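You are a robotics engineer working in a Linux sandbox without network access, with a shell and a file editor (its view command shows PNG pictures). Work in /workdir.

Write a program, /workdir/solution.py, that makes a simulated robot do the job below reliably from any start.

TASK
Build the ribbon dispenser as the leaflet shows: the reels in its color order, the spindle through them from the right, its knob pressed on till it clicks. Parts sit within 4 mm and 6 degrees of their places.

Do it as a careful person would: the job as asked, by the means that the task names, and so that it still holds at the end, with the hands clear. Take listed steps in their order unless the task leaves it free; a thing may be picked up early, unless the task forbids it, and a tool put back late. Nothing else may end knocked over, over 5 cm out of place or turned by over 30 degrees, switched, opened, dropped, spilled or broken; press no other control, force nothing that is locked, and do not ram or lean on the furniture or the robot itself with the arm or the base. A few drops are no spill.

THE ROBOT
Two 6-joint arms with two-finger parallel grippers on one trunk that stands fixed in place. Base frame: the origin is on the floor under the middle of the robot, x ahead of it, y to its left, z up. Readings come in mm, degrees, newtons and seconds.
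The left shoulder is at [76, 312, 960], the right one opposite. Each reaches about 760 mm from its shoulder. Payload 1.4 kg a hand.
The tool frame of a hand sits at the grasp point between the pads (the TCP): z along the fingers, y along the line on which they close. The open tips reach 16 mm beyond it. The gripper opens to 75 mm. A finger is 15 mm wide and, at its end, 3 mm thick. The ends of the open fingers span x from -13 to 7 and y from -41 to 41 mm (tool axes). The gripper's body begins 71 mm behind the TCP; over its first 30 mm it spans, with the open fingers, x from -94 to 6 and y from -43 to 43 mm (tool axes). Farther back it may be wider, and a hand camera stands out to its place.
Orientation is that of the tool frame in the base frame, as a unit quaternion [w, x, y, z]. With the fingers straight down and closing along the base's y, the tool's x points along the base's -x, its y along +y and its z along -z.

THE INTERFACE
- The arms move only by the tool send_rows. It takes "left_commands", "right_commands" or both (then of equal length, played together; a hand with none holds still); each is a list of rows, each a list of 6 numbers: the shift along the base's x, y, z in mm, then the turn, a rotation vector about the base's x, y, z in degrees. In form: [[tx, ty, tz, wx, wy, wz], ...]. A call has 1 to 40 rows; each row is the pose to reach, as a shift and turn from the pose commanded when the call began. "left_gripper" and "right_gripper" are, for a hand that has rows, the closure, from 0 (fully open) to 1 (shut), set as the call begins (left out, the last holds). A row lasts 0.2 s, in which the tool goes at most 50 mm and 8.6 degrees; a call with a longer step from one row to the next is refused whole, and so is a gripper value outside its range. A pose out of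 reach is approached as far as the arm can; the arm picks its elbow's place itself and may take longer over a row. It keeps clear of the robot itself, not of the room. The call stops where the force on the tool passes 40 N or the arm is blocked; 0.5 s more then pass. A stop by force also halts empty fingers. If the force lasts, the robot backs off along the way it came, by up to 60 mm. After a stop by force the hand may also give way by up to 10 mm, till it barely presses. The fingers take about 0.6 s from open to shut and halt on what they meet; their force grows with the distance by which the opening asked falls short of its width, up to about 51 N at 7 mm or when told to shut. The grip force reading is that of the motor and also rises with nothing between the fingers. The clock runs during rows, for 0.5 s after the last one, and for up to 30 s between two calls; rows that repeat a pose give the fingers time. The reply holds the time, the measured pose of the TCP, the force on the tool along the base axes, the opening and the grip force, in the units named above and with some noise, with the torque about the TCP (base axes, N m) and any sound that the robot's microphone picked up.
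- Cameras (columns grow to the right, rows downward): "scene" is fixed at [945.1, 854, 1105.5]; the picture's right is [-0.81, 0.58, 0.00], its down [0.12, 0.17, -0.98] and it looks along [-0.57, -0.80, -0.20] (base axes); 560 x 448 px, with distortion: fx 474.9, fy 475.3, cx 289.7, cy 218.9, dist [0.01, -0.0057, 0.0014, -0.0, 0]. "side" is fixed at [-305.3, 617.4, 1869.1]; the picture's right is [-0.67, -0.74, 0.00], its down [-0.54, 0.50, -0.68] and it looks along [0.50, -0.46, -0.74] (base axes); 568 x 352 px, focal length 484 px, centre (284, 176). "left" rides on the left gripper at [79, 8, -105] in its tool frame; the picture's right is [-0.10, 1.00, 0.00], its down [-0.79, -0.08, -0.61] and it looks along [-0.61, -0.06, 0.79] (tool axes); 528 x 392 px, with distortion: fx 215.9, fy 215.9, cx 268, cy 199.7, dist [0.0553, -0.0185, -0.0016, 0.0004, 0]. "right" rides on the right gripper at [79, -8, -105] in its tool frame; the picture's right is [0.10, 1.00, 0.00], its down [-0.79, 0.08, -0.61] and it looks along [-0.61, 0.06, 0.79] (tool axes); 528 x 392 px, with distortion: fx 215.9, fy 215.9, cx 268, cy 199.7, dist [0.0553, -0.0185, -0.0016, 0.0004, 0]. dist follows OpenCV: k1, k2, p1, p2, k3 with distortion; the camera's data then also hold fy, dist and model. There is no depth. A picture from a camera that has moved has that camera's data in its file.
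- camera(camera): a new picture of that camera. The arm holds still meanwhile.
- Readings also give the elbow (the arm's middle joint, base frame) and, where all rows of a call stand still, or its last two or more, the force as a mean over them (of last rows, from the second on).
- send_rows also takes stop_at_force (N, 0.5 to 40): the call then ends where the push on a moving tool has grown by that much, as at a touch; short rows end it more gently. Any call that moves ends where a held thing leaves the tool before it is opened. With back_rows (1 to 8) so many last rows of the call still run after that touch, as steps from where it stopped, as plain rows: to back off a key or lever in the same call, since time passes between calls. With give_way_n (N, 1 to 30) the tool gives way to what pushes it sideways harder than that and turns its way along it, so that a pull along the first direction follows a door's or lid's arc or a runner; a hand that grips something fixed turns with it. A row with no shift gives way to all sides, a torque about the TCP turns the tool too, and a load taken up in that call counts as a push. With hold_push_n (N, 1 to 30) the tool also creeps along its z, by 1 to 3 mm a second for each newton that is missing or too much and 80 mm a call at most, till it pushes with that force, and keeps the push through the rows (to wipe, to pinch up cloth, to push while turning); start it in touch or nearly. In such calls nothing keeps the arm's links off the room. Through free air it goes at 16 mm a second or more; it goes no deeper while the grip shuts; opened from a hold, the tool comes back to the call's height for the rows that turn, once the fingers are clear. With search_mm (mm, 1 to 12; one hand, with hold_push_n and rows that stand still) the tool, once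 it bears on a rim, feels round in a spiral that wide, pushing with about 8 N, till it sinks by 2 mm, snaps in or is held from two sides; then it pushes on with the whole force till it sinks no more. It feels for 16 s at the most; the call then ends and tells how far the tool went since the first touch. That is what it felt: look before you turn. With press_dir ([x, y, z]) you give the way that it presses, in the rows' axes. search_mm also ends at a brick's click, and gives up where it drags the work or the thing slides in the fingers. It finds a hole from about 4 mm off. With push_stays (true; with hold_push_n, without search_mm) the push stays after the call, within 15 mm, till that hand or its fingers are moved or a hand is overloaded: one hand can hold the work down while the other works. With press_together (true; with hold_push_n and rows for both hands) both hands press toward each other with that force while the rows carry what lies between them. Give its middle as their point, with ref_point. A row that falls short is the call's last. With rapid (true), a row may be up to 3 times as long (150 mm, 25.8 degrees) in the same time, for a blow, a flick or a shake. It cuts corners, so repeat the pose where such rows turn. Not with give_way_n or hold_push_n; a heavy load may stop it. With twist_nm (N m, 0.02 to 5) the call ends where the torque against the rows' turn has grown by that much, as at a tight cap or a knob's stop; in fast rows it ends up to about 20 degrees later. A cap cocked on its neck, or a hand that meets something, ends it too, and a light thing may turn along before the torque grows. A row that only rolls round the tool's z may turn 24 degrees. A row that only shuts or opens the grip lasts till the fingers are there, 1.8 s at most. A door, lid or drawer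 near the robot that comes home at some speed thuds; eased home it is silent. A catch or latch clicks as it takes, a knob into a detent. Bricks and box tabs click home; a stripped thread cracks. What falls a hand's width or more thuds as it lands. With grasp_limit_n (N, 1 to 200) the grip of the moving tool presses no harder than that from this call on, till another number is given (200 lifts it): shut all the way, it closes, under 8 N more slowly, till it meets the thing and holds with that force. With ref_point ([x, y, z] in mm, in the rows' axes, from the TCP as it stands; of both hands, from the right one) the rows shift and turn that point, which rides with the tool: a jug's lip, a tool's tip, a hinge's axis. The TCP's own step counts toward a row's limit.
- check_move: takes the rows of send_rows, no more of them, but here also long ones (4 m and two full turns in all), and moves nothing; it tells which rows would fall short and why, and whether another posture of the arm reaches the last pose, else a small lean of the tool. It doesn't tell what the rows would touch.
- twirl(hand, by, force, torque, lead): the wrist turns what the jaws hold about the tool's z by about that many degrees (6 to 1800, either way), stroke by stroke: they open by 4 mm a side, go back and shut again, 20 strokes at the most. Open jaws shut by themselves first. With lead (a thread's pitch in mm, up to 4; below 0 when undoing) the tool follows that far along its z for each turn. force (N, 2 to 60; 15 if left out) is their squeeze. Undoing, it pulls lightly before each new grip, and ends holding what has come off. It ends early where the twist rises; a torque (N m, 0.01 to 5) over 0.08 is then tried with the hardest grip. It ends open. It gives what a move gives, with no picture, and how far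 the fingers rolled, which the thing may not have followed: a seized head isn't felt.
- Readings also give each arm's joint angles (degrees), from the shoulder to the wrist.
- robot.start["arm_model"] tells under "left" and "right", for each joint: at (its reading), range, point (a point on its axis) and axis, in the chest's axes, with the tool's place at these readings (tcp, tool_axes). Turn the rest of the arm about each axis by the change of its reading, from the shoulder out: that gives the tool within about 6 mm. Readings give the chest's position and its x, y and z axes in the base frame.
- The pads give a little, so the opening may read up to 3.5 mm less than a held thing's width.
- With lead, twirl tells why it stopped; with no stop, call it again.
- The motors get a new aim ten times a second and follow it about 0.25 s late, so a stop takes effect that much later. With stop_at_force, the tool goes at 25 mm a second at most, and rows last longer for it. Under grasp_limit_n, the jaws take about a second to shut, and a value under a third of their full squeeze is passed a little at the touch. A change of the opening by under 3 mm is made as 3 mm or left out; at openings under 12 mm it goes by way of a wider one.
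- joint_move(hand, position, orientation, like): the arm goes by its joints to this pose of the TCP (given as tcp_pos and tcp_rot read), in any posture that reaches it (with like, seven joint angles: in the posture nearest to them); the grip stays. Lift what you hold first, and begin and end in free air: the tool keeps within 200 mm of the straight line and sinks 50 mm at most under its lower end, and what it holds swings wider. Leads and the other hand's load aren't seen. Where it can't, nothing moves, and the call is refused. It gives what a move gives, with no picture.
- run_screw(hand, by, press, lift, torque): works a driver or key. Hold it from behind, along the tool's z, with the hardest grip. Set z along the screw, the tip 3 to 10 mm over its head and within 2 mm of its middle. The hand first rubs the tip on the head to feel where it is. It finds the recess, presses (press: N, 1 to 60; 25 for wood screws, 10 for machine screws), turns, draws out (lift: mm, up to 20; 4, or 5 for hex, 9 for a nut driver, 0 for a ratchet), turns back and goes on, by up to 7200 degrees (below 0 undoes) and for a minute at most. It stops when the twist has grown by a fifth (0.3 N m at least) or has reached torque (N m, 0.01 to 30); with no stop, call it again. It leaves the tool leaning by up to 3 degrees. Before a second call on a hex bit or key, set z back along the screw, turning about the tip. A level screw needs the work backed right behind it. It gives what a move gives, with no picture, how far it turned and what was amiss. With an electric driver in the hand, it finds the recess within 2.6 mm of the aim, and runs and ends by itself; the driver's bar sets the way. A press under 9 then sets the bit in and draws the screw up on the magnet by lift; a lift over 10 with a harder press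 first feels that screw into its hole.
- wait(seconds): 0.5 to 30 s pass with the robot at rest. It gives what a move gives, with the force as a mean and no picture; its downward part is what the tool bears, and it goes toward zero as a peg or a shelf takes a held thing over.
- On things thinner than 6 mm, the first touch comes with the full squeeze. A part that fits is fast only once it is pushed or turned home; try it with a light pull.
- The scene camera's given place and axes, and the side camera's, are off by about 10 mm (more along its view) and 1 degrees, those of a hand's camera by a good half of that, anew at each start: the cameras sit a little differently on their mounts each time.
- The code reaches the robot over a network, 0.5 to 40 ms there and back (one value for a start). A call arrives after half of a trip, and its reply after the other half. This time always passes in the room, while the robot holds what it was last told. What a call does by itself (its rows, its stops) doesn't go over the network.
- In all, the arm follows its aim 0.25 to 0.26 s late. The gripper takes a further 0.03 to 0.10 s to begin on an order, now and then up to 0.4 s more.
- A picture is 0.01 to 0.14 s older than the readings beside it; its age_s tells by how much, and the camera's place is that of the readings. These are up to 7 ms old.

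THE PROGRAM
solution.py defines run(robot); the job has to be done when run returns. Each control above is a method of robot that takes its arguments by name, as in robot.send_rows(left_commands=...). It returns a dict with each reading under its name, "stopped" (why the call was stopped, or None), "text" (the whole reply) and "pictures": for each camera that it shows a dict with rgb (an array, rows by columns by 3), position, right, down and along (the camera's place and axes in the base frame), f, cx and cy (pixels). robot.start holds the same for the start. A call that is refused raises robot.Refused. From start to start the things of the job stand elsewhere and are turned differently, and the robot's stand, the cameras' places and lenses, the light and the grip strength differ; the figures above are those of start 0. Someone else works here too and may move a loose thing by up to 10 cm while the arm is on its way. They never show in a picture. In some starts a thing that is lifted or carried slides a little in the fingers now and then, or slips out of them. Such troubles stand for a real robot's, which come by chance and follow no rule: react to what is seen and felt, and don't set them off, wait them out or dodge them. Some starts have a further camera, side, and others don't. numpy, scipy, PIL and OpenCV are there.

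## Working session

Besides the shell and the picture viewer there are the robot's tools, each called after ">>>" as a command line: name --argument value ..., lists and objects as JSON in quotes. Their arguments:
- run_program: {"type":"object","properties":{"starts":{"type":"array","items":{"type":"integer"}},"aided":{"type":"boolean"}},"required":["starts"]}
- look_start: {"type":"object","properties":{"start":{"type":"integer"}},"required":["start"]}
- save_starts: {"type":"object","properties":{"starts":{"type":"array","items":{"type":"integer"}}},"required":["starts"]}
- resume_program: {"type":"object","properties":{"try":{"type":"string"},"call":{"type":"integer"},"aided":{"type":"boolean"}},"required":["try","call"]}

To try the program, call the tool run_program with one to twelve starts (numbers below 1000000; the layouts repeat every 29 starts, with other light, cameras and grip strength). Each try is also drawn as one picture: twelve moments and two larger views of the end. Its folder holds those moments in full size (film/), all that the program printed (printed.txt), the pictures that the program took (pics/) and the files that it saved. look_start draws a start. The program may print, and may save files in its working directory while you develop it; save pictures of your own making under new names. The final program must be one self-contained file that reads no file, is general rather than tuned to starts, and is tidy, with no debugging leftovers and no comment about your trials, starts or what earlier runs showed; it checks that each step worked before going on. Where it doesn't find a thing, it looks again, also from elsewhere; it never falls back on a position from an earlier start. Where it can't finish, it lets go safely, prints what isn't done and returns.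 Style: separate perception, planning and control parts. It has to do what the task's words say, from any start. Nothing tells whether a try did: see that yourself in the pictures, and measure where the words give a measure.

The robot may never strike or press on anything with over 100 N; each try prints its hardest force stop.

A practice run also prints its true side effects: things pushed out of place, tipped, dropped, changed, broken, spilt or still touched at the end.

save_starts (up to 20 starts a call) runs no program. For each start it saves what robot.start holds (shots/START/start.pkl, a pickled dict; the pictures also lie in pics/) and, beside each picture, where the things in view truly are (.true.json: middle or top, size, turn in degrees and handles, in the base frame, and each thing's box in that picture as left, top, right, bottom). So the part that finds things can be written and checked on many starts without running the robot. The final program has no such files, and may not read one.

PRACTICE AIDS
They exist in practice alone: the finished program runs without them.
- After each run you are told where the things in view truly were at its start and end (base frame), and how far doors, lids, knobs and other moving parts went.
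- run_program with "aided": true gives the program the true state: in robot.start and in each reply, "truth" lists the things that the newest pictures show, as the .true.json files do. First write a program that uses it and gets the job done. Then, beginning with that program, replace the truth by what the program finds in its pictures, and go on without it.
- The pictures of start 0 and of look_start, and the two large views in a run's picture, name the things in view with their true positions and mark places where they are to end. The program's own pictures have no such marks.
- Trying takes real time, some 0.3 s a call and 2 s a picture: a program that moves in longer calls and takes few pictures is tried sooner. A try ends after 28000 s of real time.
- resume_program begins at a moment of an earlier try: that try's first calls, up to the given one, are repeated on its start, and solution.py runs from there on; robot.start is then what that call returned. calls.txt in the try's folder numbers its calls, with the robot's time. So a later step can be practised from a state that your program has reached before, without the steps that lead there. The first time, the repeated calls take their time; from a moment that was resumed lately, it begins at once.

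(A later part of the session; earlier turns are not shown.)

View /workdir/view/a.png

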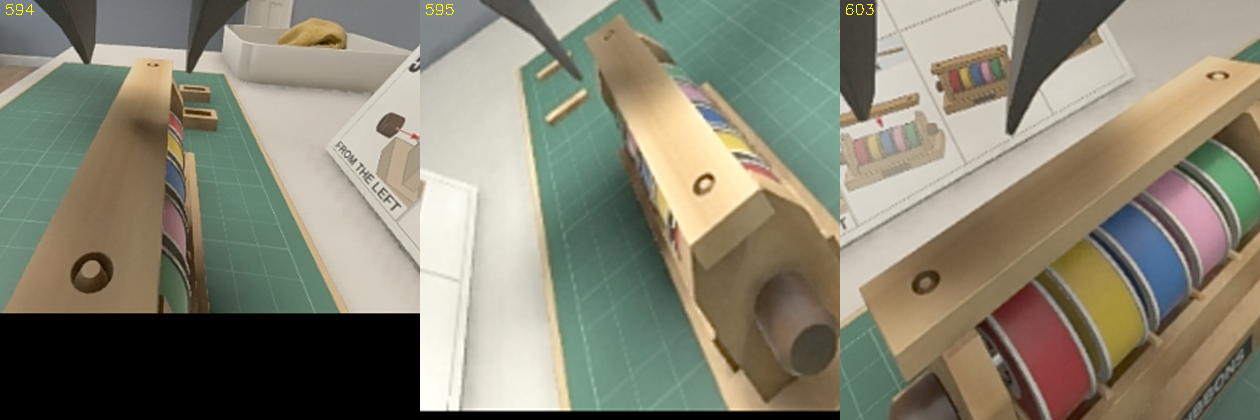

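View /workdir/runs/044_start83/film.png

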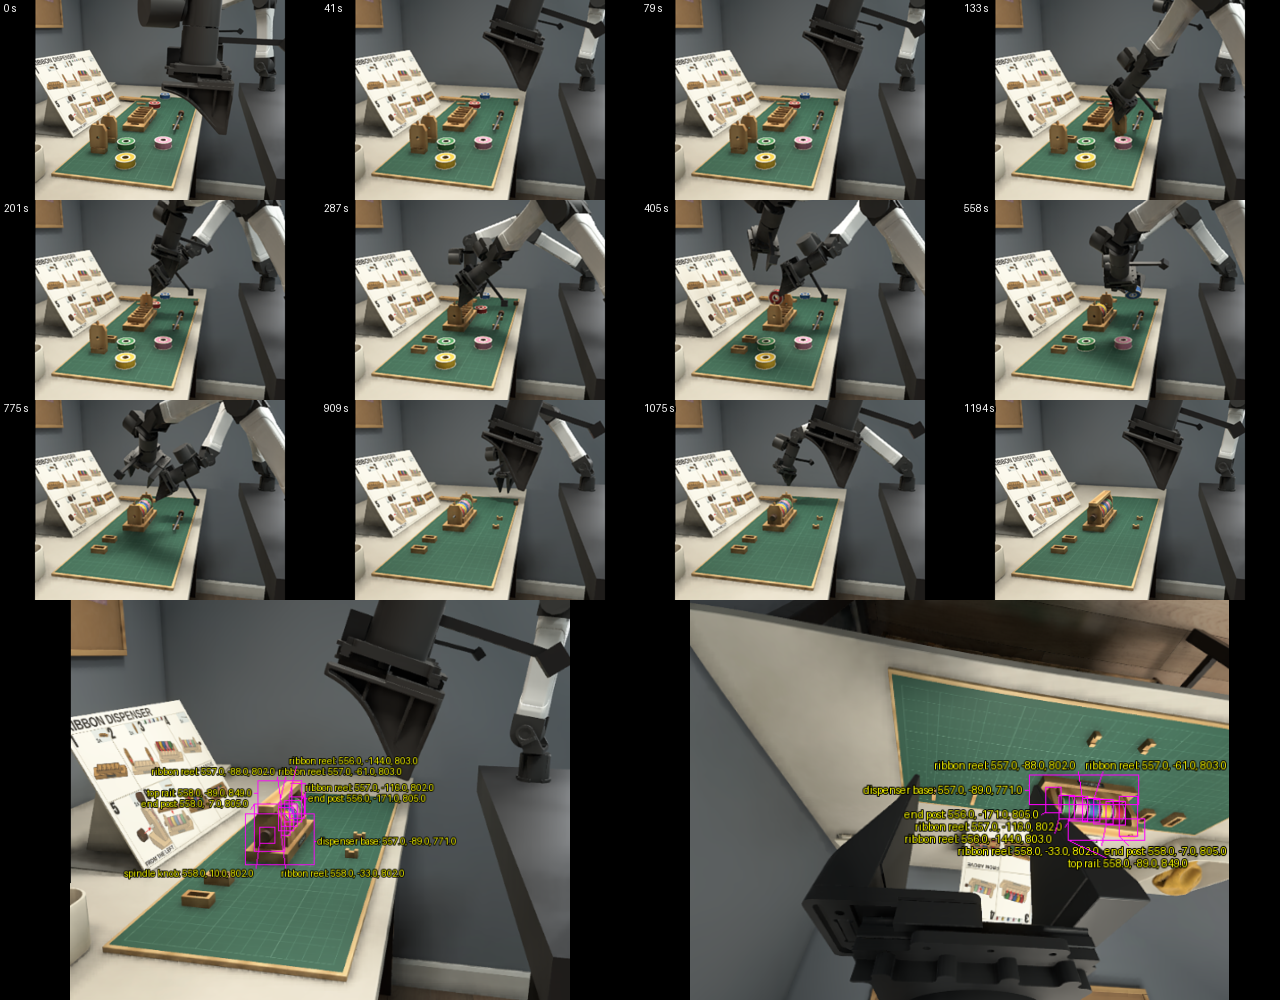

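```bash
cd /workdir && cat src/d_picture.py src/e_fitting.py src/f_calibration.py
```

```text
# ======================================================================================
# Perception: pictures, and where their camera stands over the board
#
# The board frame has its origin in the middle of the cutting mat's face, x away from the
# robot, y to its left and z up. The mat's grid gives each picture's true pose in it.
# ======================================================================================

GRID = 20.0
GRID_HALF = np.array([140.0, 400.0])
BOLD_LINE = (2, 0)
MAT_HALF = np.array([154.0, 414.0])
SQUARES = np.arange(-15, 16)

# Logarithms of red and of blue over green, less those of the mat, which takes out the light's and the camera's cast.
HUES = (("mat", 0, 0), ("grey", 0.39, 0.11), ("wood", 0.6, -0.24), ("wood", 0.78, -0.48), ("brown", 0.61, -0.04),
        ("red", 1.3, 0.15), ("red", 1.05, 0.03), ("yellow", 0.55, -0.8), ("yellow", 0.45, -0.62), ("blue", -0.03, 0.56),
        ("pink", 0.72, 0.3), ("green", -0.16, -0.25), ("green", -0.33, -0.34))
USUAL_MAT = (76, 109, 90)

# How well a thing of one colour (row) explains a pixel of another (column).
AFFINITY = 2 * np.eye(len(COLOURS)) - 1
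AFFINITY[:, COLOURS.index("dull")] = 0
for _thing, _pixel, _value in (("wood", "brown", 0.6), ("brown", "wood", 0.3), ("brown", "dull", 0.3), ("grey", "dull", 0.5)):
    AFFINITY[COLOURS.index(_thing), COLOURS.index(_pixel)] = _value


class Picture:
    """An image with its lens, the pose that the robot reads for it and its pose over the board."""

    def __init__(self, data):
        self.rgb = np.asarray(data["rgb"])
        self.height, self.width = self.rgb.shape[:2]
        u, _, v = np.linalg.svd(np.array([data["right"], data["down"], data["along"]], float).T)
        self.read_pose = pose(data["position"], u @ v)
        self.K = np.array([[data["f"], 0, data["cx"]], [0, data.get("fy", data["f"]), data["cy"]], [0, 0, 1]], float)
        self.dist = np.array(data.get("dist", np.zeros(5)), float)
        self.pose = None
        self.located, self.spread = False, None
        self.hands = []
        self.smooth = cv2.GaussianBlur(self.rgb.astype(np.float32), (0, 0), 0.6)
        smooth = np.log(cv2.GaussianBlur(self.rgb.astype(np.float32), (0, 0), 1.2) + 4)
        over_red, over_blue = smooth[..., 1] - smooth[..., 0], smooth[..., 1] - smooth[..., 2]
        self.mat = (over_red > 0.17) & (over_blue > -0.1) & (over_blue < 0.2 + 0.3 * over_red)
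        smooth = np.log(cv2.GaussianBlur(self.rgb.astype(np.float32), (0, 0), 0.8) + 6)
        smooth -= np.median(smooth[self.mat], 0) if self.mat.sum() > 5000 else np.log(USUAL_MAT)
        red, blue, light = smooth[..., 0] - smooth[..., 1], smooth[..., 2] - smooth[..., 1], smooth.mean(2)
        nearest = np.argmin([(red - r) ** 2 + (blue - b) ** 2 + (name == "brown") * (light > 0.25) for name, r, b in HUES], 0)
        self.colours = np.array([COLOURS.index(name) for name, _, _ in HUES], np.uint8)[nearest]
        dull = (self.colours == COLOURS.index("grey")) & (light < 0.1) | (self.colours == COLOURS.index("mat")) & (light < -0.9)
        self.colours[dull] = COLOURS.index("dull")

    def pixels(self, points):
        """Where points given in the camera's own frame fall in the image."""
        z = np.maximum(points[..., 2], 1e-3)
        x, y = points[..., 0] / z, points[..., 1] / z
        k1, k2, p1, p2, k3 = self.dist
        r = np.minimum(x * x + y * y, 3.0)
        gain = 1 + r * (k1 + r * (k2 + r * k3))
        u = x * gain + 2 * p1 * x * y + p2 * (r + 2 * x * x)
        v = y * gain + p1 * (r + 2 * y * y) + 2 * p2 * x * y
        return np.stack([self.K[0, 0] * u + self.K[0, 2], self.K[1, 1] * v + self.K[1, 2]], -1)

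    def project(self, points):
        return self.pixels(apply(inverse(self.pose), points))

    def rays(self, uv):
        """Unit rays through pixels, in the camera's own frame."""
        uv = np.asarray(uv, float)
        if uv.size == 0:
            return np.zeros((0, 3))
        flat = cv2.undistortPointsIter(uv.reshape(-1, 1, 2), self.K, self.dist, None, None, (3, 12, 1e-6))
        return unit(np.concatenate([flat.reshape(uv.shape), np.ones(uv.shape[:-1] + (1,))], -1))

    def on_plane(self, uv, z=0.0):
        d = self.rays(uv) @ self.pose[:3, :3].T
        return self.pose[:3, 3] + d * ((z - self.pose[2, 3]) / np.minimum(d[..., 2], -1e-3))[..., None]

    def inside(self, uv, margin=2):
        u, v = uv[..., 0], uv[..., 1]
        return (u >= margin) & (u <= self.width - 1 - margin) & (v >= margin) & (v <= self.height - 1 - margin)

    def lookup(self, image, uv):
        u = np.clip(np.rint(uv[..., 0]), 0, self.width - 1).astype(int)
        return image[np.clip(np.rint(uv[..., 1]), 0, self.height - 1).astype(int), u]

    def covered(self, things):
        """Which pixels show one of these things, or nearly so."""
        mask = np.zeros((self.height, self.width), np.uint8)
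        for shape, T in things:
            for corners in shape.pieces:
                local = apply(inverse(self.pose) @ T, corners)
                local = local[(local[:, 2] > 10) & (norm(local[:, :2]) < 3 * local[:, 2])]
                if len(local) > 2:
                    cv2.fillConvexPoly(mask, cv2.convexHull(np.rint(self.pixels(local)).astype(np.int32)), 1)
        return cv2.dilate(mask, np.ones((3, 3), np.uint8)) > 0

    def sample(self, image, uv):
        """Bilinear samples of an image at a 2-D array of pixels."""
        uv = np.clip(uv, -1e4, 1e4).astype(np.float32)
        return cv2.remap(image, uv[..., 0], uv[..., 1], cv2.INTER_LINEAR, borderMode=cv2.BORDER_REPLICATE)


class GridLines:
    """The points of a picture that lie on the mat's grid lines, and the camera pose that explains them."""

    def __init__(self, picture):
        self.picture = picture
        mask = cv2.erode(picture.mat.astype(np.uint8), np.ones((5, 5), np.uint8)) > 0
        mask[:3] = mask[-3:] = mask[:, :3] = mask[:, -3:] = False
        grey = np.log(picture.rgb.astype(np.float32).mean(2) + 12)
        gx, gy, xx, yy, xy = (gaussian_filter(grey, 1.0, order=o) for o in ((0, 1), (1, 0), (0, 2), (2, 0), (1, 1)))
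        bend = (xx + yy) / 2 - np.hypot((xx - yy) / 2, xy)
        across = 0.5 * np.arctan2(-2 * gaussian_filter(xy, 1.2), -gaussian_filter(xx - yy, 1.2))
        nx, ny = np.cos(across), np.sin(across)
        offset = -(gx * nx + gy * ny) / np.minimum(bend, -1e-6)
        noise = self._noise(gaussian_filter(grey, 3.0), abs(xy), mask)
        keep = mask & (bend < -3 * noise) & (abs(offset * nx) <= 0.55) & (abs(offset * ny) <= 0.55)
        _, labels, stats, _ = cv2.connectedComponentsWithStats(keep.astype(np.uint8))
        keep &= stats[labels, cv2.CC_STAT_AREA] >= 4
        v, u = np.nonzero(keep)
        uv, normal = np.c_[u + (offset * nx)[keep], v + (offset * ny)[keep]], np.c_[nx[keep], ny[keep]]
        self.strength, self.certainty = -bend[keep], np.clip(-bend[keep] / noise[keep] - 2.5, 0.5, 3)
        self.ray = picture.rays(uv)
        self.beside = picture.rays(uv + normal)
        self.plane = unit(np.cross(self.ray, picture.rays(uv + normal[:, ::-1] * [-1, 1])))

    @staticmethod
    def _noise(light, grain, mask):
        """The grain at each pixel, which is stronger in the shade."""
        if mask.sum() < 500:
            return np.ones_like(light)
        order = np.argsort(light[mask])
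        bands = np.split(order, (len(order) * np.array([0.08, 0.2, 0.4, 0.7])).astype(int))
        return 1.48 * np.interp(light, *([np.median(image[mask][band]) for band in bands] for image in (light, grain)))

    def _sorted(self, T, every=1):
        """Points sharp enough to use: index, the coordinate that their line fixes, and mm per pixel."""
        R = T[:3, :3]
        d, e, m = self.ray[::every] @ R.T, self.beside[::every] @ R.T, abs(self.plane[::every] @ R.T)
        axis = (m[:, 0] < m[:, 1]).astype(int)
        rows = np.arange(len(d))
        step = e[rows, axis] / np.minimum(e[:, 2], -1e-3) - d[rows, axis] / np.minimum(d[:, 2], -1e-3)
        coarse = np.maximum(abs(step) * T[2, 3], 0.05)
        use = (d[:, 2] < -0.15) & (m[rows, 1 - axis] < 0.3) & (coarse < 3.5)
        return rows[use] * every, axis[use], coarse[use]

    def refine(self, T, tolerances, every=1):
        """Pulls the pose onto the nearest lines. Gives it with the number and share of points that fit and its spread."""
        index, axis, coarse = self._sorted(T, every)
        if len(index) < 60:
            return T, 0, 0.0, np.full(6, 99.0)
        rows = np.arange(len(index))
        for tolerance in tolerances:
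            d = self.ray[index] @ T[:3, :3].T
            reach = d * (T[2, 3] / -np.minimum(d[:, 2], -0.05))[:, None]
            place = (T[:3, 3] + reach)[rows, axis]
            miss = (place - GRID * np.round(place / GRID)) / coarse
            slope = np.eye(3)[axis]
            slope[:, 2] = -d[rows, axis] / np.minimum(d[:, 2], -0.05)
            J = np.c_[slope, np.radians(np.cross(reach, slope))] / coarse[:, None]
            weight = 1 / (1 + (miss / tolerance) ** 2) ** 2
            H = J.T @ (J * weight[:, None]) + np.eye(6) * 0.01
            T = nudged(T, -np.linalg.solve(H, J.T @ (weight * miss)))
        fits = abs(miss) < 0.8
        return T, int(fits.sum()) * every, np.average(fits, weights=self.certainty[index]), 0.35 * np.sqrt(np.diag(np.linalg.inv(H)))

    def lock(self, T, lean):
        """Searches leans and heights round the pose for the one under which the lines come out evenly spaced."""
        index, axis, coarse = self._sorted(T)
        if len(index) < 150:
            return []
        near = np.argsort(coarse)[:max(150, int(0.6 * len(index)))]
        near = near[::max(1, len(near) // 500)]
        index, axis = index[near], axis[near]
        rows = np.arange(len(index))
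        heights = T[2, 3] + np.arange(-8 * lean, 8 * lean, 1.5)
        found = []
        for a in np.arange(-lean, lean + 0.1, 1.5):
            for b in np.arange(-lean, lean + 0.1, 1.5):
                R = rot([a, b, 0]) @ T[:3, :3]
                m = self.plane[index] @ R.T
                R = rot(-EZ * np.degrees(np.angle(np.sum(np.exp(4j * np.arctan2(m[:, 1], m[:, 0]))))) / 4) @ R
                d = self.ray[index] @ R.T
                waves = np.exp(2j * np.pi / GRID * heights[:, None] * (d[rows, axis] / -np.minimum(d[:, 2], -0.05)))
                sums = np.stack([waves[:, axis == k].sum(1) for k in (0, 1)], 1)
                best = np.argmax(abs(sums).sum(1))
                xy = -np.angle(sums[best]) * GRID / (2 * np.pi)
                xy += GRID * np.round((T[:2, 3] - xy) / GRID)
                found.append((abs(sums[best]).sum(), pose([*xy, heights[best]], R)))
        found.sort(key=lambda f: -f[0])
        return [f[1] for f in found[:6]]

    def square_costs(self, T):
        """How ill the mat's rim and bold lines fit if a pose that fits the grid is shifted by SQUARES along x or y."""
        picture = self.picture
        index, axis, coarse = self._sorted(T)
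        d = self.ray[index] @ T[:3, :3].T
        place = (T[:3, 3] + d * (T[2, 3] / -d[:, 2])[:, None])[:, :2]
        v, u = np.mgrid[2:picture.height:4, 2:picture.width:4].reshape(2, -1)
        d = picture.rays(np.c_[u, v]) @ T[:3, :3].T
        steep = d[:, 2] < -0.28
        floor = (T[:3, 3] + d[steep] * (T[2, 3] / -d[steep, 2:]))[:, :2]
        green = floor[cv2.erode(picture.mat.astype(np.uint8), np.ones((5, 5), np.uint8))[v, u][steep] > 0]
        costs = []
        for k in (0, 1):
            mine = (axis == k) & (coarse < 2.2)
            line = np.round(place[mine, k] / GRID).astype(int)
            strength = np.log(self.strength[index][mine])
            strength = strength - (np.median(strength) if len(strength) else 0)
            bold = [strength[line % 5 == r].sum() / ((line % 5 == r).sum() + 30) for r in range(5)]
            costs.append([150 * np.mean(abs(green[:, k] + s * GRID) > MAT_HALF[k] + 2)
                          + 150 * np.mean(abs(place[:, k] + s * GRID) > GRID_HALF[k] + 3)
                          - 15 * bold[(BOLD_LINE[k] - s) % 5] for s in SQUARES])
        return np.array(costs)


def on_nearest_square(T, guess):
    """Of the poses whole squares from T, which fit the grid as well, the one nearest the guess."""
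    return shifted(T, GRID * np.round((origin(guess) - origin(T)) / GRID) * [1, 1, 0])


def locate(picture, guess, lean=3.0):
    """Sets the picture's pose over the board from the grid, or to the guess where it shows too little of that."""
    lines = GridLines(picture)
    tight = (1.0, 0.7, 0.6, 0.5, 0.5)
    T, count, share, spread = lines.refine(guess, (4, 3, 2, 1.5, 1.2) + tight)
    if share < 0.7:
        tries = [lines.refine(start, (2, 2, 1.5, 1.2) + tight, every=3) for start in lines.lock(guess, lean)]
        tries = [found for found in tries if found[0][2, 3] > 0.6 * guess[2, 3]]
        if tries:
            T, count, share, spread = lines.refine(max(tries, key=lambda t: t[2])[0], tight)
    away = difference(T, guess)
    picture.located = count >= 250 and share >= 0.6 and max(spread[:3]) < 0.8 and abs(away[2]) < 5 * lean and norm(away[3:]) < 1.8 * lean
    picture.pose = on_nearest_square(T, guess) if picture.located else guess
    picture.spread, picture.grid_fit = spread, (count, share)
    return lines
def in_sight(picture, points, others):
    """Which points of the board frame the picture shows, with the hands and other things in the way."""
    local = apply(inverse(picture.pose), points)
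    shown = (local[:, 2] > 20) & (norm(local[:, :2]) < 1.7 * local[:, 2]) & picture.inside(picture.pixels(local), 4)
    for shape, T in list(others) + picture.hands:
        if shown.any():
            back = inverse(T)
            shown[shown] = ~shape.hides(apply(back, origin(picture.pose)), apply(back, points[shown]), 1.5)
    return shown


class EdgeSearch:
    """The lines that a shape should show in a picture, and the picture's edges found across each of them."""

    STEP = 0.5

    def __init__(self, picture, shape, T, others, reach):
        rows = shape.outline(apply(inverse(T), origin(picture.pose)))
        rows = rows[in_sight(picture, apply(T, shape.edge[rows]), others)]
        points = apply(T, shape.edge[rows])
        self.uv = picture.project(points)
        gradient = np.stack([picture.project(points + 0.1 * axis) - self.uv for axis in np.eye(3)], -1) * 10
        tangent = (gradient @ (shape.tangent[rows] @ T[:3, :3].T)[:, :, None])[..., 0]
        self.weight = np.minimum(norm(tangent) * shape.length[rows] / 3, 1)
        tangent = unit(tangent)
        self.across = tangent[:, ::-1] * [1, -1]
        slope = (self.across[:, None] @ gradient)[:, 0]
        self.jacobian = np.c_[slope, np.radians(np.cross(points - origin(T), slope))]
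        steps = np.arange(-reach - 1.5, reach + 1.6, self.STEP)
        self.offset = self.strength = np.zeros((0, len(steps) - 4))
        if len(rows):
            left, right = shape.left[rows] @ T[:3, :3].T, shape.right[rows] @ T[:3, :3].T
            sight = origin(picture.pose) - points
            inward = -np.sign((slope * (left + right)).sum(1)) * ((sight * left).sum(1) * (sight * right).sum(1) < 0)
            self._find_edges(picture, steps, tangent, shape.edge_colour[rows], inward)

    def _find_edges(self, picture, steps, tangent, colour, inward):
        """Bare steel shows by its hue, not by its glints; an edge with a foreign colour on its inner side counts for little."""
        line = self.uv[:, None] + steps[:, None] * self.across[:, None]
        profile = sum(picture.sample(picture.smooth, line + k * tangent[:, None]) for k in (-1.2, 0, 1.2)) / 3
        steel = colour == COLOURS.index("grey")
        profile[steel] *= (150 / (profile[steel].mean(2, keepdims=True) + 10)) ** 0.85
        inner = picture.lookup(picture.colours, line[:, 2:-2] + 1.5 * (inward[:, None] * self.across)[:, None])
        foreign = (AFFINITY[colour[:, None], inner] < 0) & ((colour >= 0) & (inward != 0))[:, None]
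        change = norm(profile[:, 2:] - profile[:, :-2])
        before, at, after = change[:, :-2], change[:, 1:-1], change[:, 2:]
        peak = (at > before) & (at >= after)
        self.offset = steps[2:-2] + peak * self.STEP * (after - before) / (2 * np.maximum(2 * at - before - after, 1e-6))
        contrast = at / (norm(profile[:, 2:-2]) + 40)
        self.strength = peak * contrast ** 2 / (contrast ** 2 + np.where(steel, 0.04, 0.08)[:, None] ** 2) * np.where(foreign, 0.15, 1)

    def pull(self, step, blur):
        """For the shape moved by a small step: how surely each line point has an edge near it, and how far off that is."""
        miss = self.offset - (self.jacobian @ step)[:, None]
        vote = self.strength * np.exp(-0.5 * (miss / blur) ** 2)
        total = vote.sum(1)
        return self.weight * total / (total + 0.15), (vote * miss).sum(1) / np.maximum(total, 1e-9)


def stiffness(spread, axes=np.eye(3)):
    """The information matrix of a pose known to these spreads along and about the given axes."""
    both = np.kron(np.eye(2), axes[:3, :3])
    return both @ np.diag(1 / np.square(np.asarray(spread, float))) @ both.T


class Fit:
    """A shape's pose as the edges in some pictures give it, from a start near it and a prior belief."""

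    # The points of one edge err alike, so each counts for less than a measurement of its own.
    TRUST = 0.3

    def __init__(self, shape, start, pictures, others, prior, blurs=(3, 2, 1.2, 0.7)):
        self.pose = start
        for blur in blurs:
            searches = [EdgeSearch(picture, shape, self.pose, others, np.ceil(2 * blur + 1)) for picture in pictures]
            J = np.vstack([search.jacobian for search in searches])
            step, away, trust = np.zeros(6), difference(self.pose, start), self.TRUST / max(blur, 1)
            for _ in range(6):
                weight, miss = np.hstack([search.pull(step, blur) for search in searches])
                information = trust * J.T @ (J * weight[:, None]) + prior
                step += np.linalg.solve(information, trust * J.T @ (weight * miss) - prior @ (away + step))
            self.pose = nudged(self.pose, step)
        self.support = weight.sum() / max(sum(search.weight.sum() for search in searches), 1)
        self.spread = np.sqrt(np.diag(np.linalg.inv(information)))


def nominal_mount(side):
    """A hand camera's pose in its tool frame, as the robot's data sheet has it."""
    return pose([79.4, 7.6 * side, -105], frame([-0.6095, -0.0598 * side, 0.7905], [-0.7868, -0.0772 * side, -0.6124]))


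# A picture with the arm's joint readings, and the way that each joint last moved.
Sight = namedtuple("Sight", "q way picture")


class ArmModel:
    """Where an arm's camera and fingers truly are over the board for its joint readings, learnt from located pictures.

    The unknowns are the robot's stand, the camera's mount, and each joint's offset, sag under weight and play.
    """

    PRIOR = np.array([[300, 300, 60, 1, 1, 3], [5, 5, 8, 0.7, 0.7, 0.7], [2, 2, 2, 4, 2, 2], [0.5] * 6, [0.2] * 6], float)
    NOISE = np.repeat([0.4, 0.1], 3)
    ANY_SQUARE = np.array([1e3, 1e3, 0, 0, 0, 0])

    def __init__(self, side):
        self.side, self.first_stand = side, pose([-490, 40, -749])
        self.values = np.zeros((5, 6))
        self.samples = []
        self.local = (np.zeros(6), np.zeros(6))
        self._derive()

    def _derive(self):
        self.stand = nudged(np.eye(4), self.values[0]) @ self.first_stand
        self.mount = nominal_mount(self.side) @ nudged(np.eye(4), self.values[1])

    def _joint_error(self, q, way):
        return self.values[2] + self.values[3] * weight_torques(self.side, q) + self.values[4] * way

    def _near_error(self, q, way):
        """The joints' error, with what the newest picture left unexplained for postures near its own."""
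        at, rest = self.local
        return self._joint_error(q, way) + rest * np.exp(-((q - at) ** 2).sum(-1, keepdims=True) / 800)

    def frames(self, q, way=0):
        """The true frames of the joints and, last, of the tool."""
        return self.stand @ chain(self.side, q + self._near_error(q, way))

    def camera(self, q, way):
        return self.frames(q, way)[6] @ self.mount

    def joints_for(self, tool, way=0):
        """The readings at which the tool truly has these poses."""
        true = joints_for(self.side, inverse(self.stand) @ tool)[0]
        return true - self._near_error(true - self._joint_error(true, way), way)

    def room(self, tool):
        """By how many degrees the joints stay within their range at these poses, both truly and as they read."""
        true, room = joints_for(self.side, inverse(self.stand) @ tool)
        return np.minimum(room, joint_room(true - self._joint_error(np.array([0, 20, 110, 0, 90, 0.0]), 0)))

    def _jacobian(self, q, way):
        frames = self.stand @ chain(self.side, q + self._joint_error(q, way))
        camera = frames[:, 6] @ self.mount
        at, own = origin(camera)[:, None], np.swapaxes(camera[:, :3, :3], 1, 2)
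        joints = twist(*joint_lines(self.side, frames), at)
        board = np.broadcast_to(np.eye(3), own.shape)
        columns = [np.concatenate([board, 0 * board], -1), twist(0 * at, board, at), np.concatenate([own, 0 * own], -1),
                   twist(at, own, at + 0 * own), joints, joints * weight_torques(self.side, q)[..., None], joints * way[..., None]]
        return camera, np.swapaxes(np.concatenate(columns, 1), 1, 2)

    def _sample(self, sight, doubt=0):
        return sight.q, sight.way, sight.picture.pose, np.hypot(self.NOISE, 3 * sight.picture.spread) + doubt

    def _refit(self):
        q, way, seen, noise = map(np.array, zip(*self.samples))
        prior = 1 / self.PRIOR.ravel()
        for round_ in range(4):
            camera, J = self._jacobian(q, way)
            miss = difference(seen, camera) / noise
            trust = (1 + (miss ** 2).mean(1) / 9 * (round_ > 1)) ** -0.5
            A = np.vstack([(J * (trust[:, None] / noise)[..., None]).reshape(-1, 30), np.diag(prior)])
            b = np.r_[(miss * trust[:, None]).ravel(), -prior * self.values.ravel()]
            self.values = self.values + np.linalg.lstsq(A, b, rcond=None)[0].reshape(5, 6)
            self._derive()

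    def calibrate(self, sights):
        """Learns the arm from its first pictures: from their lean and height, then from their squares, one by one.

        Gives the costs of the whole squares by which the board may still be miscounted.
        """
        grids = {}
        for k, sight in 2 * list(enumerate(sights)):
            if k not in grids:
                lines = locate(sight.picture, self.camera(sight.q, sight.way), 7.5 if len(grids) < 3 else 3.0)
                if sight.picture.located:
                    grids[k] = lines
                    self.samples.append(self._sample(sight, self.ANY_SQUARE))
                    self._refit()
        for row, k in enumerate(grids):
            sights[k].picture.pose = on_nearest_square(sights[k].picture.pose, self.camera(sights[k].q, sights[k].way))
            self.samples[row] = self._sample(sights[k])
            self._refit()
        return sum(np.minimum(lines.square_costs(lines.picture.pose), 60) for lines in grids.values())

    def rebase(self, T):
        """Changes to a board frame in which the present one has this pose."""
        self.first_stand = T @ self.first_stand
        self.samples = [(q, way, T @ camera, noise) for q, way, camera, noise in self.samples]
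        self._refit()

    def learn(self, sight):
        """Refines the model by a located picture, and makes it agree with that one as far as it is sharp."""
        self.samples = [s for s in self.samples if abs(s[0] - sight.q).max() > 2 or abs(s[1] - sight.way).max() > 0.5]
        self.samples = self.samples[-120:] + [self._sample(sight)]
        self._refit()
        true = joints_for(self.side, inverse(self.stand) @ sight.picture.pose @ inverse(self.mount))[0]
        self.local = (sight.q, true - sight.q - self._joint_error(sight.q, sight.way))


def agree_on_squares(models, costs):
    """The shifts of the two arms' boards that fit the mat's rim and bold lines best and put both on one trunk."""
    apart = np.subtract(*(apply(model.stand, [60, 0, 960]) for model in models))
    shifts = np.zeros((2, 3))
    for axis in (0, 1):
        total = costs[0][axis][:, None] + costs[1][axis] + ((apart[axis] + GRID * (SQUARES[:, None] - SQUARES)) / 10) ** 2
        shifts[:, axis] = GRID * SQUARES[list(np.unravel_index(np.argmin(total), total.shape))]
    return shifts
```

```bash
cd /workdir && cat src/g_search.py src/g_watch.py
```

```text
def agreement(shape, T, pictures, others):
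    """How well the pictures' colours agree with a shape at a pose (-1 to 1), and how much of it they show."""
    points, normals = apply(T, shape.skin - 0.8 * shape.normal), shape.normal @ T[:3, :3].T
    total = seen = 0
    for picture in pictures:
        facing = (unit(origin(picture.pose) - points) * normals).sum(1)
        rows = np.flatnonzero(facing > 0.25)
        rows = rows[in_sight(picture, points[rows] + 2.5 * normals[rows], others)]
        says = AFFINITY[shape.colour[rows], picture.lookup(picture.colours, picture.project(points[rows]))]
        total += facing[rows] @ np.where(shape.colour[rows] == COLOURS.index("grey"), np.maximum(says, -0.3), says)
        seen += facing[rows].sum()
    return total / max(seen, 1), seen / len(points)


def shows_enough(shape, seen):
    """Whether so much of a shape's skin is enough to judge by."""
    return seen > min(0.035, 1200 / (len(shape.skin) * shape.skin_step ** 2))


class Search:
    """Looks for one kind of part among the pixels that no known thing explains, in whatever pose it lies."""

    FIELD = np.mgrid[TABLE_FRONT:320:7, -520:480:7, 0:1].reshape(3, -1).T.astype(float)
    LEVELS = (-3, 8, 18, 35, 55)
    RIM = [(Shape([(box(x, y, [TABLE_TOP, 0]), "wood")], skin_step=60), np.eye(4)) for s in (1, -1) for x, y in
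           [([154 * s, 160 * s], [y, y + 120]) for y in range(-420, 420, 120)] + [([x, x + 80], [414 * s, 420 * s]) for x in range(-160, 160, 80)]]

    def __init__(self, kind, pictures, known):
        self.kind, self.pictures, self.known = kind, pictures, known
        self.random = np.random.default_rng(len(pictures))
        shape = kind.shape
        main, rest = np.flatnonzero(shape.colour == kind.colour), np.flatnonzero(shape.colour != kind.colour)
        self.rows = np.r_[self.random.permutation(main)[:70], self.random.permutation(rest)[:50]]
        self.layer = (shape.colour[self.rows] != kind.colour).astype(int)
        self.marked = shape.skin[main]
        self.evidence = [self._evidence(picture) for picture in pictures]

    def _evidence(self, picture):
        """What each pixel says for the part's colour and for grey. Known things, the floor and wide areas of one colour say nothing."""
        ahead = picture.on_plane(np.mgrid[4:picture.width:8, 4:picture.height:8].T, TABLE_TOP)[..., 0]
        free = ~picture.covered(self.known + picture.hands + self.RIM) & (cv2.resize(ahead, (picture.width, picture.height)) > TABLE_FRONT)
        layers = []
        for colour, size in ((self.kind.colour, norm(self.marked.std(0))), (COLOURS.index("grey"), 15)):
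            says = (AFFINITY[colour][picture.colours] * free).astype(np.float32)
            around = cv2.blur(cv2.blur((says > 0).astype(np.float32), (int(3 * size),) * 2), (int(3 * size),) * 2)
            layers.append(np.where(says > 0, says * np.clip(2 - 2.5 * around, 0, 1), says))
        return np.dstack(layers + [free.astype(np.float32)])

    def _shown(self, k, points):
        """The evidence of one picture at points of the board frame, and whether it has any."""
        picture = self.pictures[k]
        local = apply(inverse(picture.pose), points)
        uv = picture.pixels(local)
        inside = picture.inside(uv) & (norm(local[..., :2]) < 1.7 * local[..., 2]) & (local[..., 2] < 600)
        return picture.lookup(self.evidence[k], uv) * inside[..., None]

    def seeds(self):
        """Points of space that have the part's colour in most of the pictures that show them."""
        points = np.vstack([self.FIELD + z * EZ for z in self.LEVELS])
        points = points[(LEAFLET.distance(points) > 0) & ((points[:, 2] < 20) | (abs(points[:, :2]) < MAT_HALF).all(1))]
        evidence = sum(self._shown(k, points) for k in range(len(self.pictures)))
        share = evidence[:, 0] / (evidence[:, 2] + 1.5)
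        best = np.argsort(-share)[:1500]
        return points[best[share[best] > max(0.1, 0.4 * share.max())]]

    def scores(self, poses):
        shape = self.kind.shape
        points = apply(poses, (shape.skin - 0.8 * shape.normal)[self.rows])
        normals = shape.normal[self.rows] @ np.swapaxes(poses[:, :3, :3], 1, 2)
        total = np.zeros(len(poses))
        for k, picture in enumerate(self.pictures):
            rows = np.flatnonzero(self._shown(k, points[:, ::20])[..., 2].any(1))
            says = self._shown(k, points[rows])[:, np.arange(len(self.rows)), self.layer]
            total[rows] += (np.maximum((unit(origin(picture.pose) - points[rows]) * normals[rows]).sum(-1), 0) * says).sum(1)
        floor = np.where((abs(points[..., :2]) < MAT_HALF + 6).all(-1), 0, TABLE_TOP)
        lowest = (points[..., 2] - floor).min(1)
        unlikely = np.clip(np.maximum(-lowest - 1, (lowest - 3) / 20) / 10, 0, 0.5) + (LEAFLET.distance(origin(poses)) < -10)
        return total - abs(total) * unlikely

    def guesses(self, seeds, count=2500):
        random, rests = self.random, self.kind.rests
        poses = turn(EZ, random.uniform(0, 360, count)) @ rests[random.integers(len(rests), size=count)]
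        loose = random.random((count, 1)) < 0.3
        poses = nudged(poses, random.normal(size=(count, 6)) * [0, 0, 0, 15, 15, 0] * loose)
        marks = apply(poses, self.marked[random.integers(len(self.marked), size=(count, 1))])[:, 0]
        return shifted(poses, (seeds[random.integers(len(seeds), size=count)] - marks) * np.where(loose, 1, [1, 1, 0]))

    def candidates(self):
        """A few unlike poses that explain the colours best."""
        seeds = self.seeds()
        if not len(seeds):
            return []
        poses = self.guesses(seeds)
        scores = self.scores(poses)
        poses = self._varied(poses[np.argsort(-scores)[:900]], 32, 0.4)
        lever = 60 / self.kind.shape.radius
        for size in (7, 5, 4, 3.5, 3, 2, 1.5, 1):
            steps = self.random.normal(size=(len(poses), 30, 6)) * size * [1, 1, 0.5, lever, lever, lever]
            steps *= self.random.random(steps.shape) < 0.6
            steps[:, 0] = 0
            if size == 4:
                steps = np.outer(np.arange(0, 360, 3), np.r_[0 * EZ, EZ]) + 0 * steps[:, :1]
            tries = nudged(poses[:, None], steps)
            scores = self.scores(tries.reshape(-1, 4, 4)).reshape(len(poses), -1)
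            poses = self._varied(tries[np.arange(len(poses)), scores.argmax(1)][np.argsort(-scores.max(1))], 10 + int(3 * size), 0.05)
        return self._varied(poses, 10, 0.3)

    def _varied(self, poses, count, share):
        """The first of some poses that differ by a share of the part's size; no one place may take many of them."""
        shape, kept = self.kind.shape, []
        most = count // 2 if shape.radius > 50 else count // 5
        for T in poses:
            near = [other for other in kept if norm(apply(other, shape.middle) - apply(T, shape.middle)) < 2.5 * min(shape.radius, 40)]
            if len(kept) < count and len(near) < most and all(apart(self.kind, T, other) > share * min(shape.radius, 40) for other in near):
                kept.append(T)
        return np.array(kept)

    def best(self, last_seen=None, close=False):
        """The pose that colours and edges both bear out best, or None. Close pictures of the part have to show it plainly."""
        found = []
        for T in [*self.candidates(), *[last_seen] * (last_seen is not None), *[SPINDLE_ON_RESTS] * (self.kind is SPINDLE_KIND)]:
            pictures = nearest_pictures(self.pictures, self.kind.shape, T, self.known)
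            found += findings(self.kind, T, pictures, self.known) if pictures else []
        found = [finding for finding in found if finding.pose[0, 3] > TABLE_FRONT and finding.pose[2, 3] > TABLE_TOP]
        if not found:
            return None
        best = most_likely(found)
        starts = [best.pose @ pose(step) for step in np.vstack([np.eye(3), -np.eye(3)]) * 5]
        for T in starts + [best.pose @ turn(axis, 90) for axis in (EX, EY, -EX) if self.kind is KNOB_KIND]:
            found += findings(self.kind, T, best.pictures, self.known, (2, 1.2, 0.7))
        best = lengthwise(most_likely(found), self.known) if self.kind is RAIL_KIND else most_likely(found)
        if not best.sure or best.support < 0.42 or best.seen < 0.05 or close and (best.seen < 0.11 * len(self.pictures) or best.colours < 0.3):
            return None
        T = facing(self.kind, best.pose, self.pictures, self.known)
        return most_likely(findings(self.kind, T, best.pictures, self.known, (1.2, 0.7))).pose


class Finding:
    """A part's fit under one belief, and how well the pictures bear it out. A likelier belief gets a head start."""

    def __init__(self, kind, T, pictures, others, prior, head_start=0.0, blurs=(3, 2, 1.2, 0.7)):
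        fit = Fit(kind.shape, T, pictures, others, prior, blurs)
        self.pose, self.pictures, self.support, self.head_start = fit.pose, pictures, fit.support, head_start
        self.colours, self.seen = agreement(kind.shape, fit.pose, pictures, others)
        self.worth = (self.colours + 2 * self.support) * self.seen ** 0.1 + head_start
        self.sure = shows_enough(kind.shape, self.seen) and (self.colours > 0.2 and self.support > 0.35 or self.colours > 0 and self.support > 0.55)


def most_likely(found):
    return max(found, key=lambda finding: finding.worth)


def unmoved(kind, axes=np.eye(3), scale=1):
    """The belief that a part is within a millimetre of where it was."""
    return stiffness(np.repeat([1, 57 / kind.shape.radius], 3) * scale, axes)


def base_findings(kind, T, pictures, others, blurs=(3, 2, 1.2, 0.7)):
    """Fits of the base, which always stands level: shifted freely, and about where it was."""
    start = pose(origin(T) * [1, 1, 0], frame(EZ, T[:3, 1]))
    return [Finding(kind, start, pictures, others, stiffness([shift, shift, 0.05, 0.05, 0.05, yaw]), head_start, blurs)
            for shift, yaw, head_start in ((5, 5, 0), (0.8, 0.3, 0.1))]


def findings(kind, T, pictures, others, blurs=(3, 2, 1.2, 0.7)):
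    """Fits of a part that no hand holds: in any pose near T, and resting level."""
    if kind in (BASE_KIND, FRAME_KIND):
        return base_findings(kind, T, pictures, others, blurs)
    free, level = Finding(kind, T, pictures, others, stiffness([5, 5, 2, 5, 5, 8]), 0, blurs), stiffness([5, 5, 0.05, 0.05, 0.05, 8])
    head_start = 0.15 if len(pictures) > 1 else 0.3
    return [free] + [Finding(kind, rest, pictures, others, level, head_start, blurs) for rest in rests_near(kind, free.pose)]


def seat_findings(kind, T, home, way_in, pictures, others):
    """Fits of a part that its seat guides: at home, which is likeliest if it is near that or can drop there, and slid back along its way in."""
    home = kind.nearest(home, T)
    short, level = max(way_in @ (origin(home) - origin(T)), 0), abs(way_in[2]) < 0.5
    sliding = unmoved(kind)
    sliding[:3, :3] -= 0.95 * np.outer(way_in, way_in)
    starts = [(short, 0.25)] + [(back, 0.1) for back in (5, 10, 15, 20, 25) if level and len(pictures) > 1]
    slid = [Finding(kind, shifted(home, -back * way_in), pictures, others, sliding, head_start) for back, head_start in starts]
    at_home = Finding(kind, home, pictures, others, unmoved(kind, scale=0.7), 0.1 if level and short > 3 else 0.3)
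    return [at_home] + [finding for finding in slid if way_in @ (origin(finding.pose) - origin(home)) < 0]


def held_finding(part, pictures, others):
    """The likeliest fit of a held part: as it was, slid or turned between the pads, or askew. One picture alone is easily misread."""
    kind, tool = part.kind, part.holder.tool()
    slid, lead = stiffness([4, 0.7, 4, 0.6, 8, 0.6], tool), 0.03 if len(pictures) > 1 else max(0.2, 8 / kind.shape.radius)
    best = most_likely([Finding(kind, part.pose, pictures, others, unmoved(kind, tool, [1, 0.7, 1, 0.6, 1, 0.6]), 0.07 + lead),
                        Finding(kind, tool @ squared(part.in_hand, part.grasp), pictures, others, slid),
                        Finding(kind, part.pose, pictures, others, stiffness([4, 1.5, 4, 3, 8, 3], tool), -0.15)])
    slides = [pose(step * axis) for axis in (EX, EZ) for step in (-4, 4)] + [turn(EY, angle * 50 / max(kind.shape.radius, 50)) for angle in (-7, 7)]
    for _ in range(4):
        starts = tool @ np.array(slides) @ inverse(tool) @ best.pose
        other = most_likely([Finding(kind, start, pictures, others, slid, blurs=(2, 1.2, 0.7)) for start in starts])
        if other.worth < best.worth + lead * best.sure:
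            break
        best = other
    return best


def lengthwise(finding, others):
    """The rail's long edges don't tell where along them it is: slides its fit to where its ends and holes show clearly best."""
    def worth(at):
        searches = [EdgeSearch(picture, RAIL, at, others, 4) for picture in finding.pictures]
        return sum((search.pull(np.zeros(6), 1.3)[0] - 0.45 * search.weight) @ (abs(search.jacobian[:, :3] @ at[:3, 1]) > 0.02) for search in searches)

    shifts = np.arange(-90, 91, 2.25)
    poses = finding.pose @ pose(np.outer(shifts, EY))
    worths, far = np.array([worth(at) for at in poses]), abs(shifts) > 5
    if worths[far].max() < max(worths[~far].max(), 0) + 3:
        return finding
    slid = Finding(RAIL_KIND, poses[np.argmax(worths)], finding.pictures, others, unmoved(RAIL_KIND, poses[0], [1, 3, 1, 1, 1, 1]), blurs=(2, 1.2, 0.7))
    return slid if slid.worth > finding.worth - finding.head_start else finding


def hole_contrast(T, pictures, others, depth):
    """How much darker the middle of one of the knob's ends is than a ring round it; None if no close picture shows it."""
    normal = T[:3, 2] * np.sign(depth)
    middle, ring = (apply(T, circle(radius, depth, 8)) for radius in (1.2, 7.5))
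    contrasts = []
    for picture in pictures:
        sight = origin(picture.pose) - middle[0]
        if norm(sight) < 260 and unit(sight) @ normal > 0.35 and in_sight(picture, middle + 3 * normal, others).all():
            dark, light = (np.median(picture.sample(picture.smooth, picture.project(points)[None]).mean(2)) + 5 for points in (middle, ring))
            contrasts.append(np.log(light / dark))
    return np.median(contrasts) if contrasts else None


def knob_is_reversed(T, pictures, others):
    """Whether the knob's hole is at the other end than this pose has it."""
    here, there = (hole_contrast(T, pictures, others, depth) for depth in (-10, 10))
    return (0 if there is None else there - 0.26) > (0 if here is None else here - 0.26)


def facing(kind, T, pictures, others):
    """Of two poses with nearly the same outline, the right one: by the knob's hole, and with the left of base and posts to the robot's left."""
    if kind is KNOB_KIND and knob_is_reversed(T, pictures, others):
        return T @ turn(EX, 180)
    if kind in (BASE_KIND, POST_KIND) and T[2, 2] > 0.7 and T[1, 1] < 0:
        return T @ turn(EZ, 180)
    return T


def apart(kind, A, B):
    """How far the farthest corner of a part lies from where it would at the other pose."""
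    corners = kind.shape.corners[::1 + len(kind.shape.corners) // 24]
    return norm(apply(kind.nearest(A, B), corners) - apply(B, corners)).max()


def nearest_pictures(pictures, shape, T, others, count=5):
    """The pictures that show a thing largest."""
    points = apply(T, shape.sketch)
    worth = np.array([in_sight(p, points, others).mean() / norm(origin(p.pose) - points.mean(0)) ** 2 for p in pictures])
    return [pictures[k] for k in np.argsort(-worth)[:count] if worth[k] > 0]


def rests_near(kind, T):
    """The poses near T in which a part would rest level on the mat or on the table beside it."""
    floor = 0 if (abs(apply(T, kind.shape.middle)[:2]) < MAT_HALF + 8).all() else TABLE_TOP
    rests = []
    if kind is SPINDLE_KIND and abs(origin(T) - origin(SPINDLE_ON_RESTS))[[0, 2]].max() < 6 and abs(T[1, 2]) > 0.99:
        return [pose([*T[:2, 3], SPINDLE_ON_RESTS[2, 3]], turn_onto(T[:3, 2], T[:3, 2] * [1, 1, 0]) @ T[:3, :3])]
    for rest in kind.rests:
        alike = T @ kind.symmetries
        up = (alike[:, :3, :3] @ rest[2, :3])[np.argmax(alike[:, 2, :3] @ rest[2, :3])]
        if kind.round:
            axis = T[:3, 2] * [1, 1, 0] if abs(rest[2, 2]) < 0.5 else 0 * EZ
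            level = turn_onto(T[:3, 2], unit(axis) + EZ * rest[2, 2] * (1 if axis.any() else np.sign(T[2, 2] * rest[2, 2])))
        else:
            level = turn_onto(up, EZ)
        lever = kind.shape.radius * (0.4 if kind is KNOB_KIND else 1)
        if np.radians(norm(rotvec(level))) * lever < 14 and abs(T[2, 3] - rest[2, 3] - floor) < 6:
            rests.append(pose([*T[:2, 3], rest[2, 3] + floor], level @ T[:3, :3]))
    return rests
class Seen(Enum):
    THERE = "about where it was"
    HIDDEN = "too little in view to tell"
    GONE = "not where it was"


class Watch:
    """Takes pictures, and keeps what is known of the arms and of the kit in step with them."""

    def __init__(self, rig, kit):
        self.rig, self.kit = rig, kit

    def calibrate(self, sights):
        """Finds the board and each arm's errors from the first sights, a list for each arm."""
        models = [arm.model for arm in self.rig.arms]
        costs = [model.calibrate(own) for model, own in zip(models, sights)]
        if min(len(model.samples) for model in models) < 3:
            raise GiveUp("the mat's grid is not found")
        for model, own, shift in zip(models, sights, agree_on_squares(models, costs)):
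            model.rebase(pose(shift))
            for q, way, picture in own:
                picture.pose = shifted(picture.pose, shift) if picture.located else model.camera(q, way)
                picture.hands = hand_shapes(picture.pose @ inverse(model.mount), 75, False)

    def _keep_up_with_board(self, picture, expected):
        """A camera that is found well beside its expected pose means that the loose board has shifted, for both arms alike."""
        miss = difference(picture.pose, expected) * [1, 1, 0, 0, 0, 1]
        if norm(miss[:2]) > 5 + 2 * norm(picture.spread[:2]) or abs(miss[5]) > 0.9:
            for arm in self.rig.arms:
                arm.model.rebase(nudged(expected, miss) @ inverse(expected))

    def look(self, arm):
        sight = self.rig.sight(arm)
        picture, other = sight.picture, self.rig.other(arm)
        expected = arm.model.camera(sight.q, sight.way)
        locate(picture, expected)
        if picture.located:
            self._keep_up_with_board(picture, expected)
            arm.model.learn(sight)
        picture.hands = hand_shapes(arm.tool(), arm.opening, False) + [body[:2] for body in arm_bodies(other, other.q, other.opening)]
        return picture

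    def search(self, part, pictures, close=False):
        """Looks for a part that no hand holds anywhere in the pictures; tells whether it is found."""
        T = Search(part.kind, pictures, self.kit.things(part)).best(part.lies, close)
        if T is not None:
            self.kit.put(part, T)
        return T is not None

    def _lying(self, part, kind, pictures, others):
        """The likeliest fit of a part that no hand holds, near where it was."""
        kit, T = self.kit, part.lies
        found = findings(kind, T, pictures, others)
        if part is not kit.base:
            found.append(Finding(kind, T, pictures, others, unmoved(kind), 0.1 if len(pictures) > 1 else 0.2))
            found += seat_findings(kind, T, kit.home(part), kit.way_in(part), pictures, others) if kit.guided(part) else []
        if not most_likely(found).sure or part is kit.base and most_likely(found).support < 0.6:
            found += [finding for step in (EX, -EX, EY, -EY) for finding in findings(kind, shifted(T, 6 * step), pictures, others)]
        return most_likely(found)

    def follow(self, part, pictures):
        """Brings a part's pose up to date, in the hand if it is held. The base is seen together with its posts once they stand."""
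        kit, T = self.kit, part.pose
        framed = part is kit.base and all(post.seated for post in kit.posts)
        kind, others = (FRAME_KIND, kit.things(part, *kit.posts)) if framed else (part.kind, kit.things(part))
        if not shows_enough(kind.shape, agreement(kind.shape, T, pictures, others)[1]):
            return Seen.HIDDEN
        best = held_finding(part, pictures, others) if part.holder else self._lying(part, kind, pictures, others)
        if part is kit.rail:
            best = lengthwise(best, others)
        if not best.sure or part is kit.knob and not kit.guided(part) and knob_is_reversed(best.pose, pictures, others):
            return Seen.GONE
        if part.holder:
            part.in_hand = inverse(part.holder.tool()) @ kind.nearest(best.pose, T)
        else:
            kit.put(part, kind.nearest(best.pose, T))
        return Seen.THERE
```

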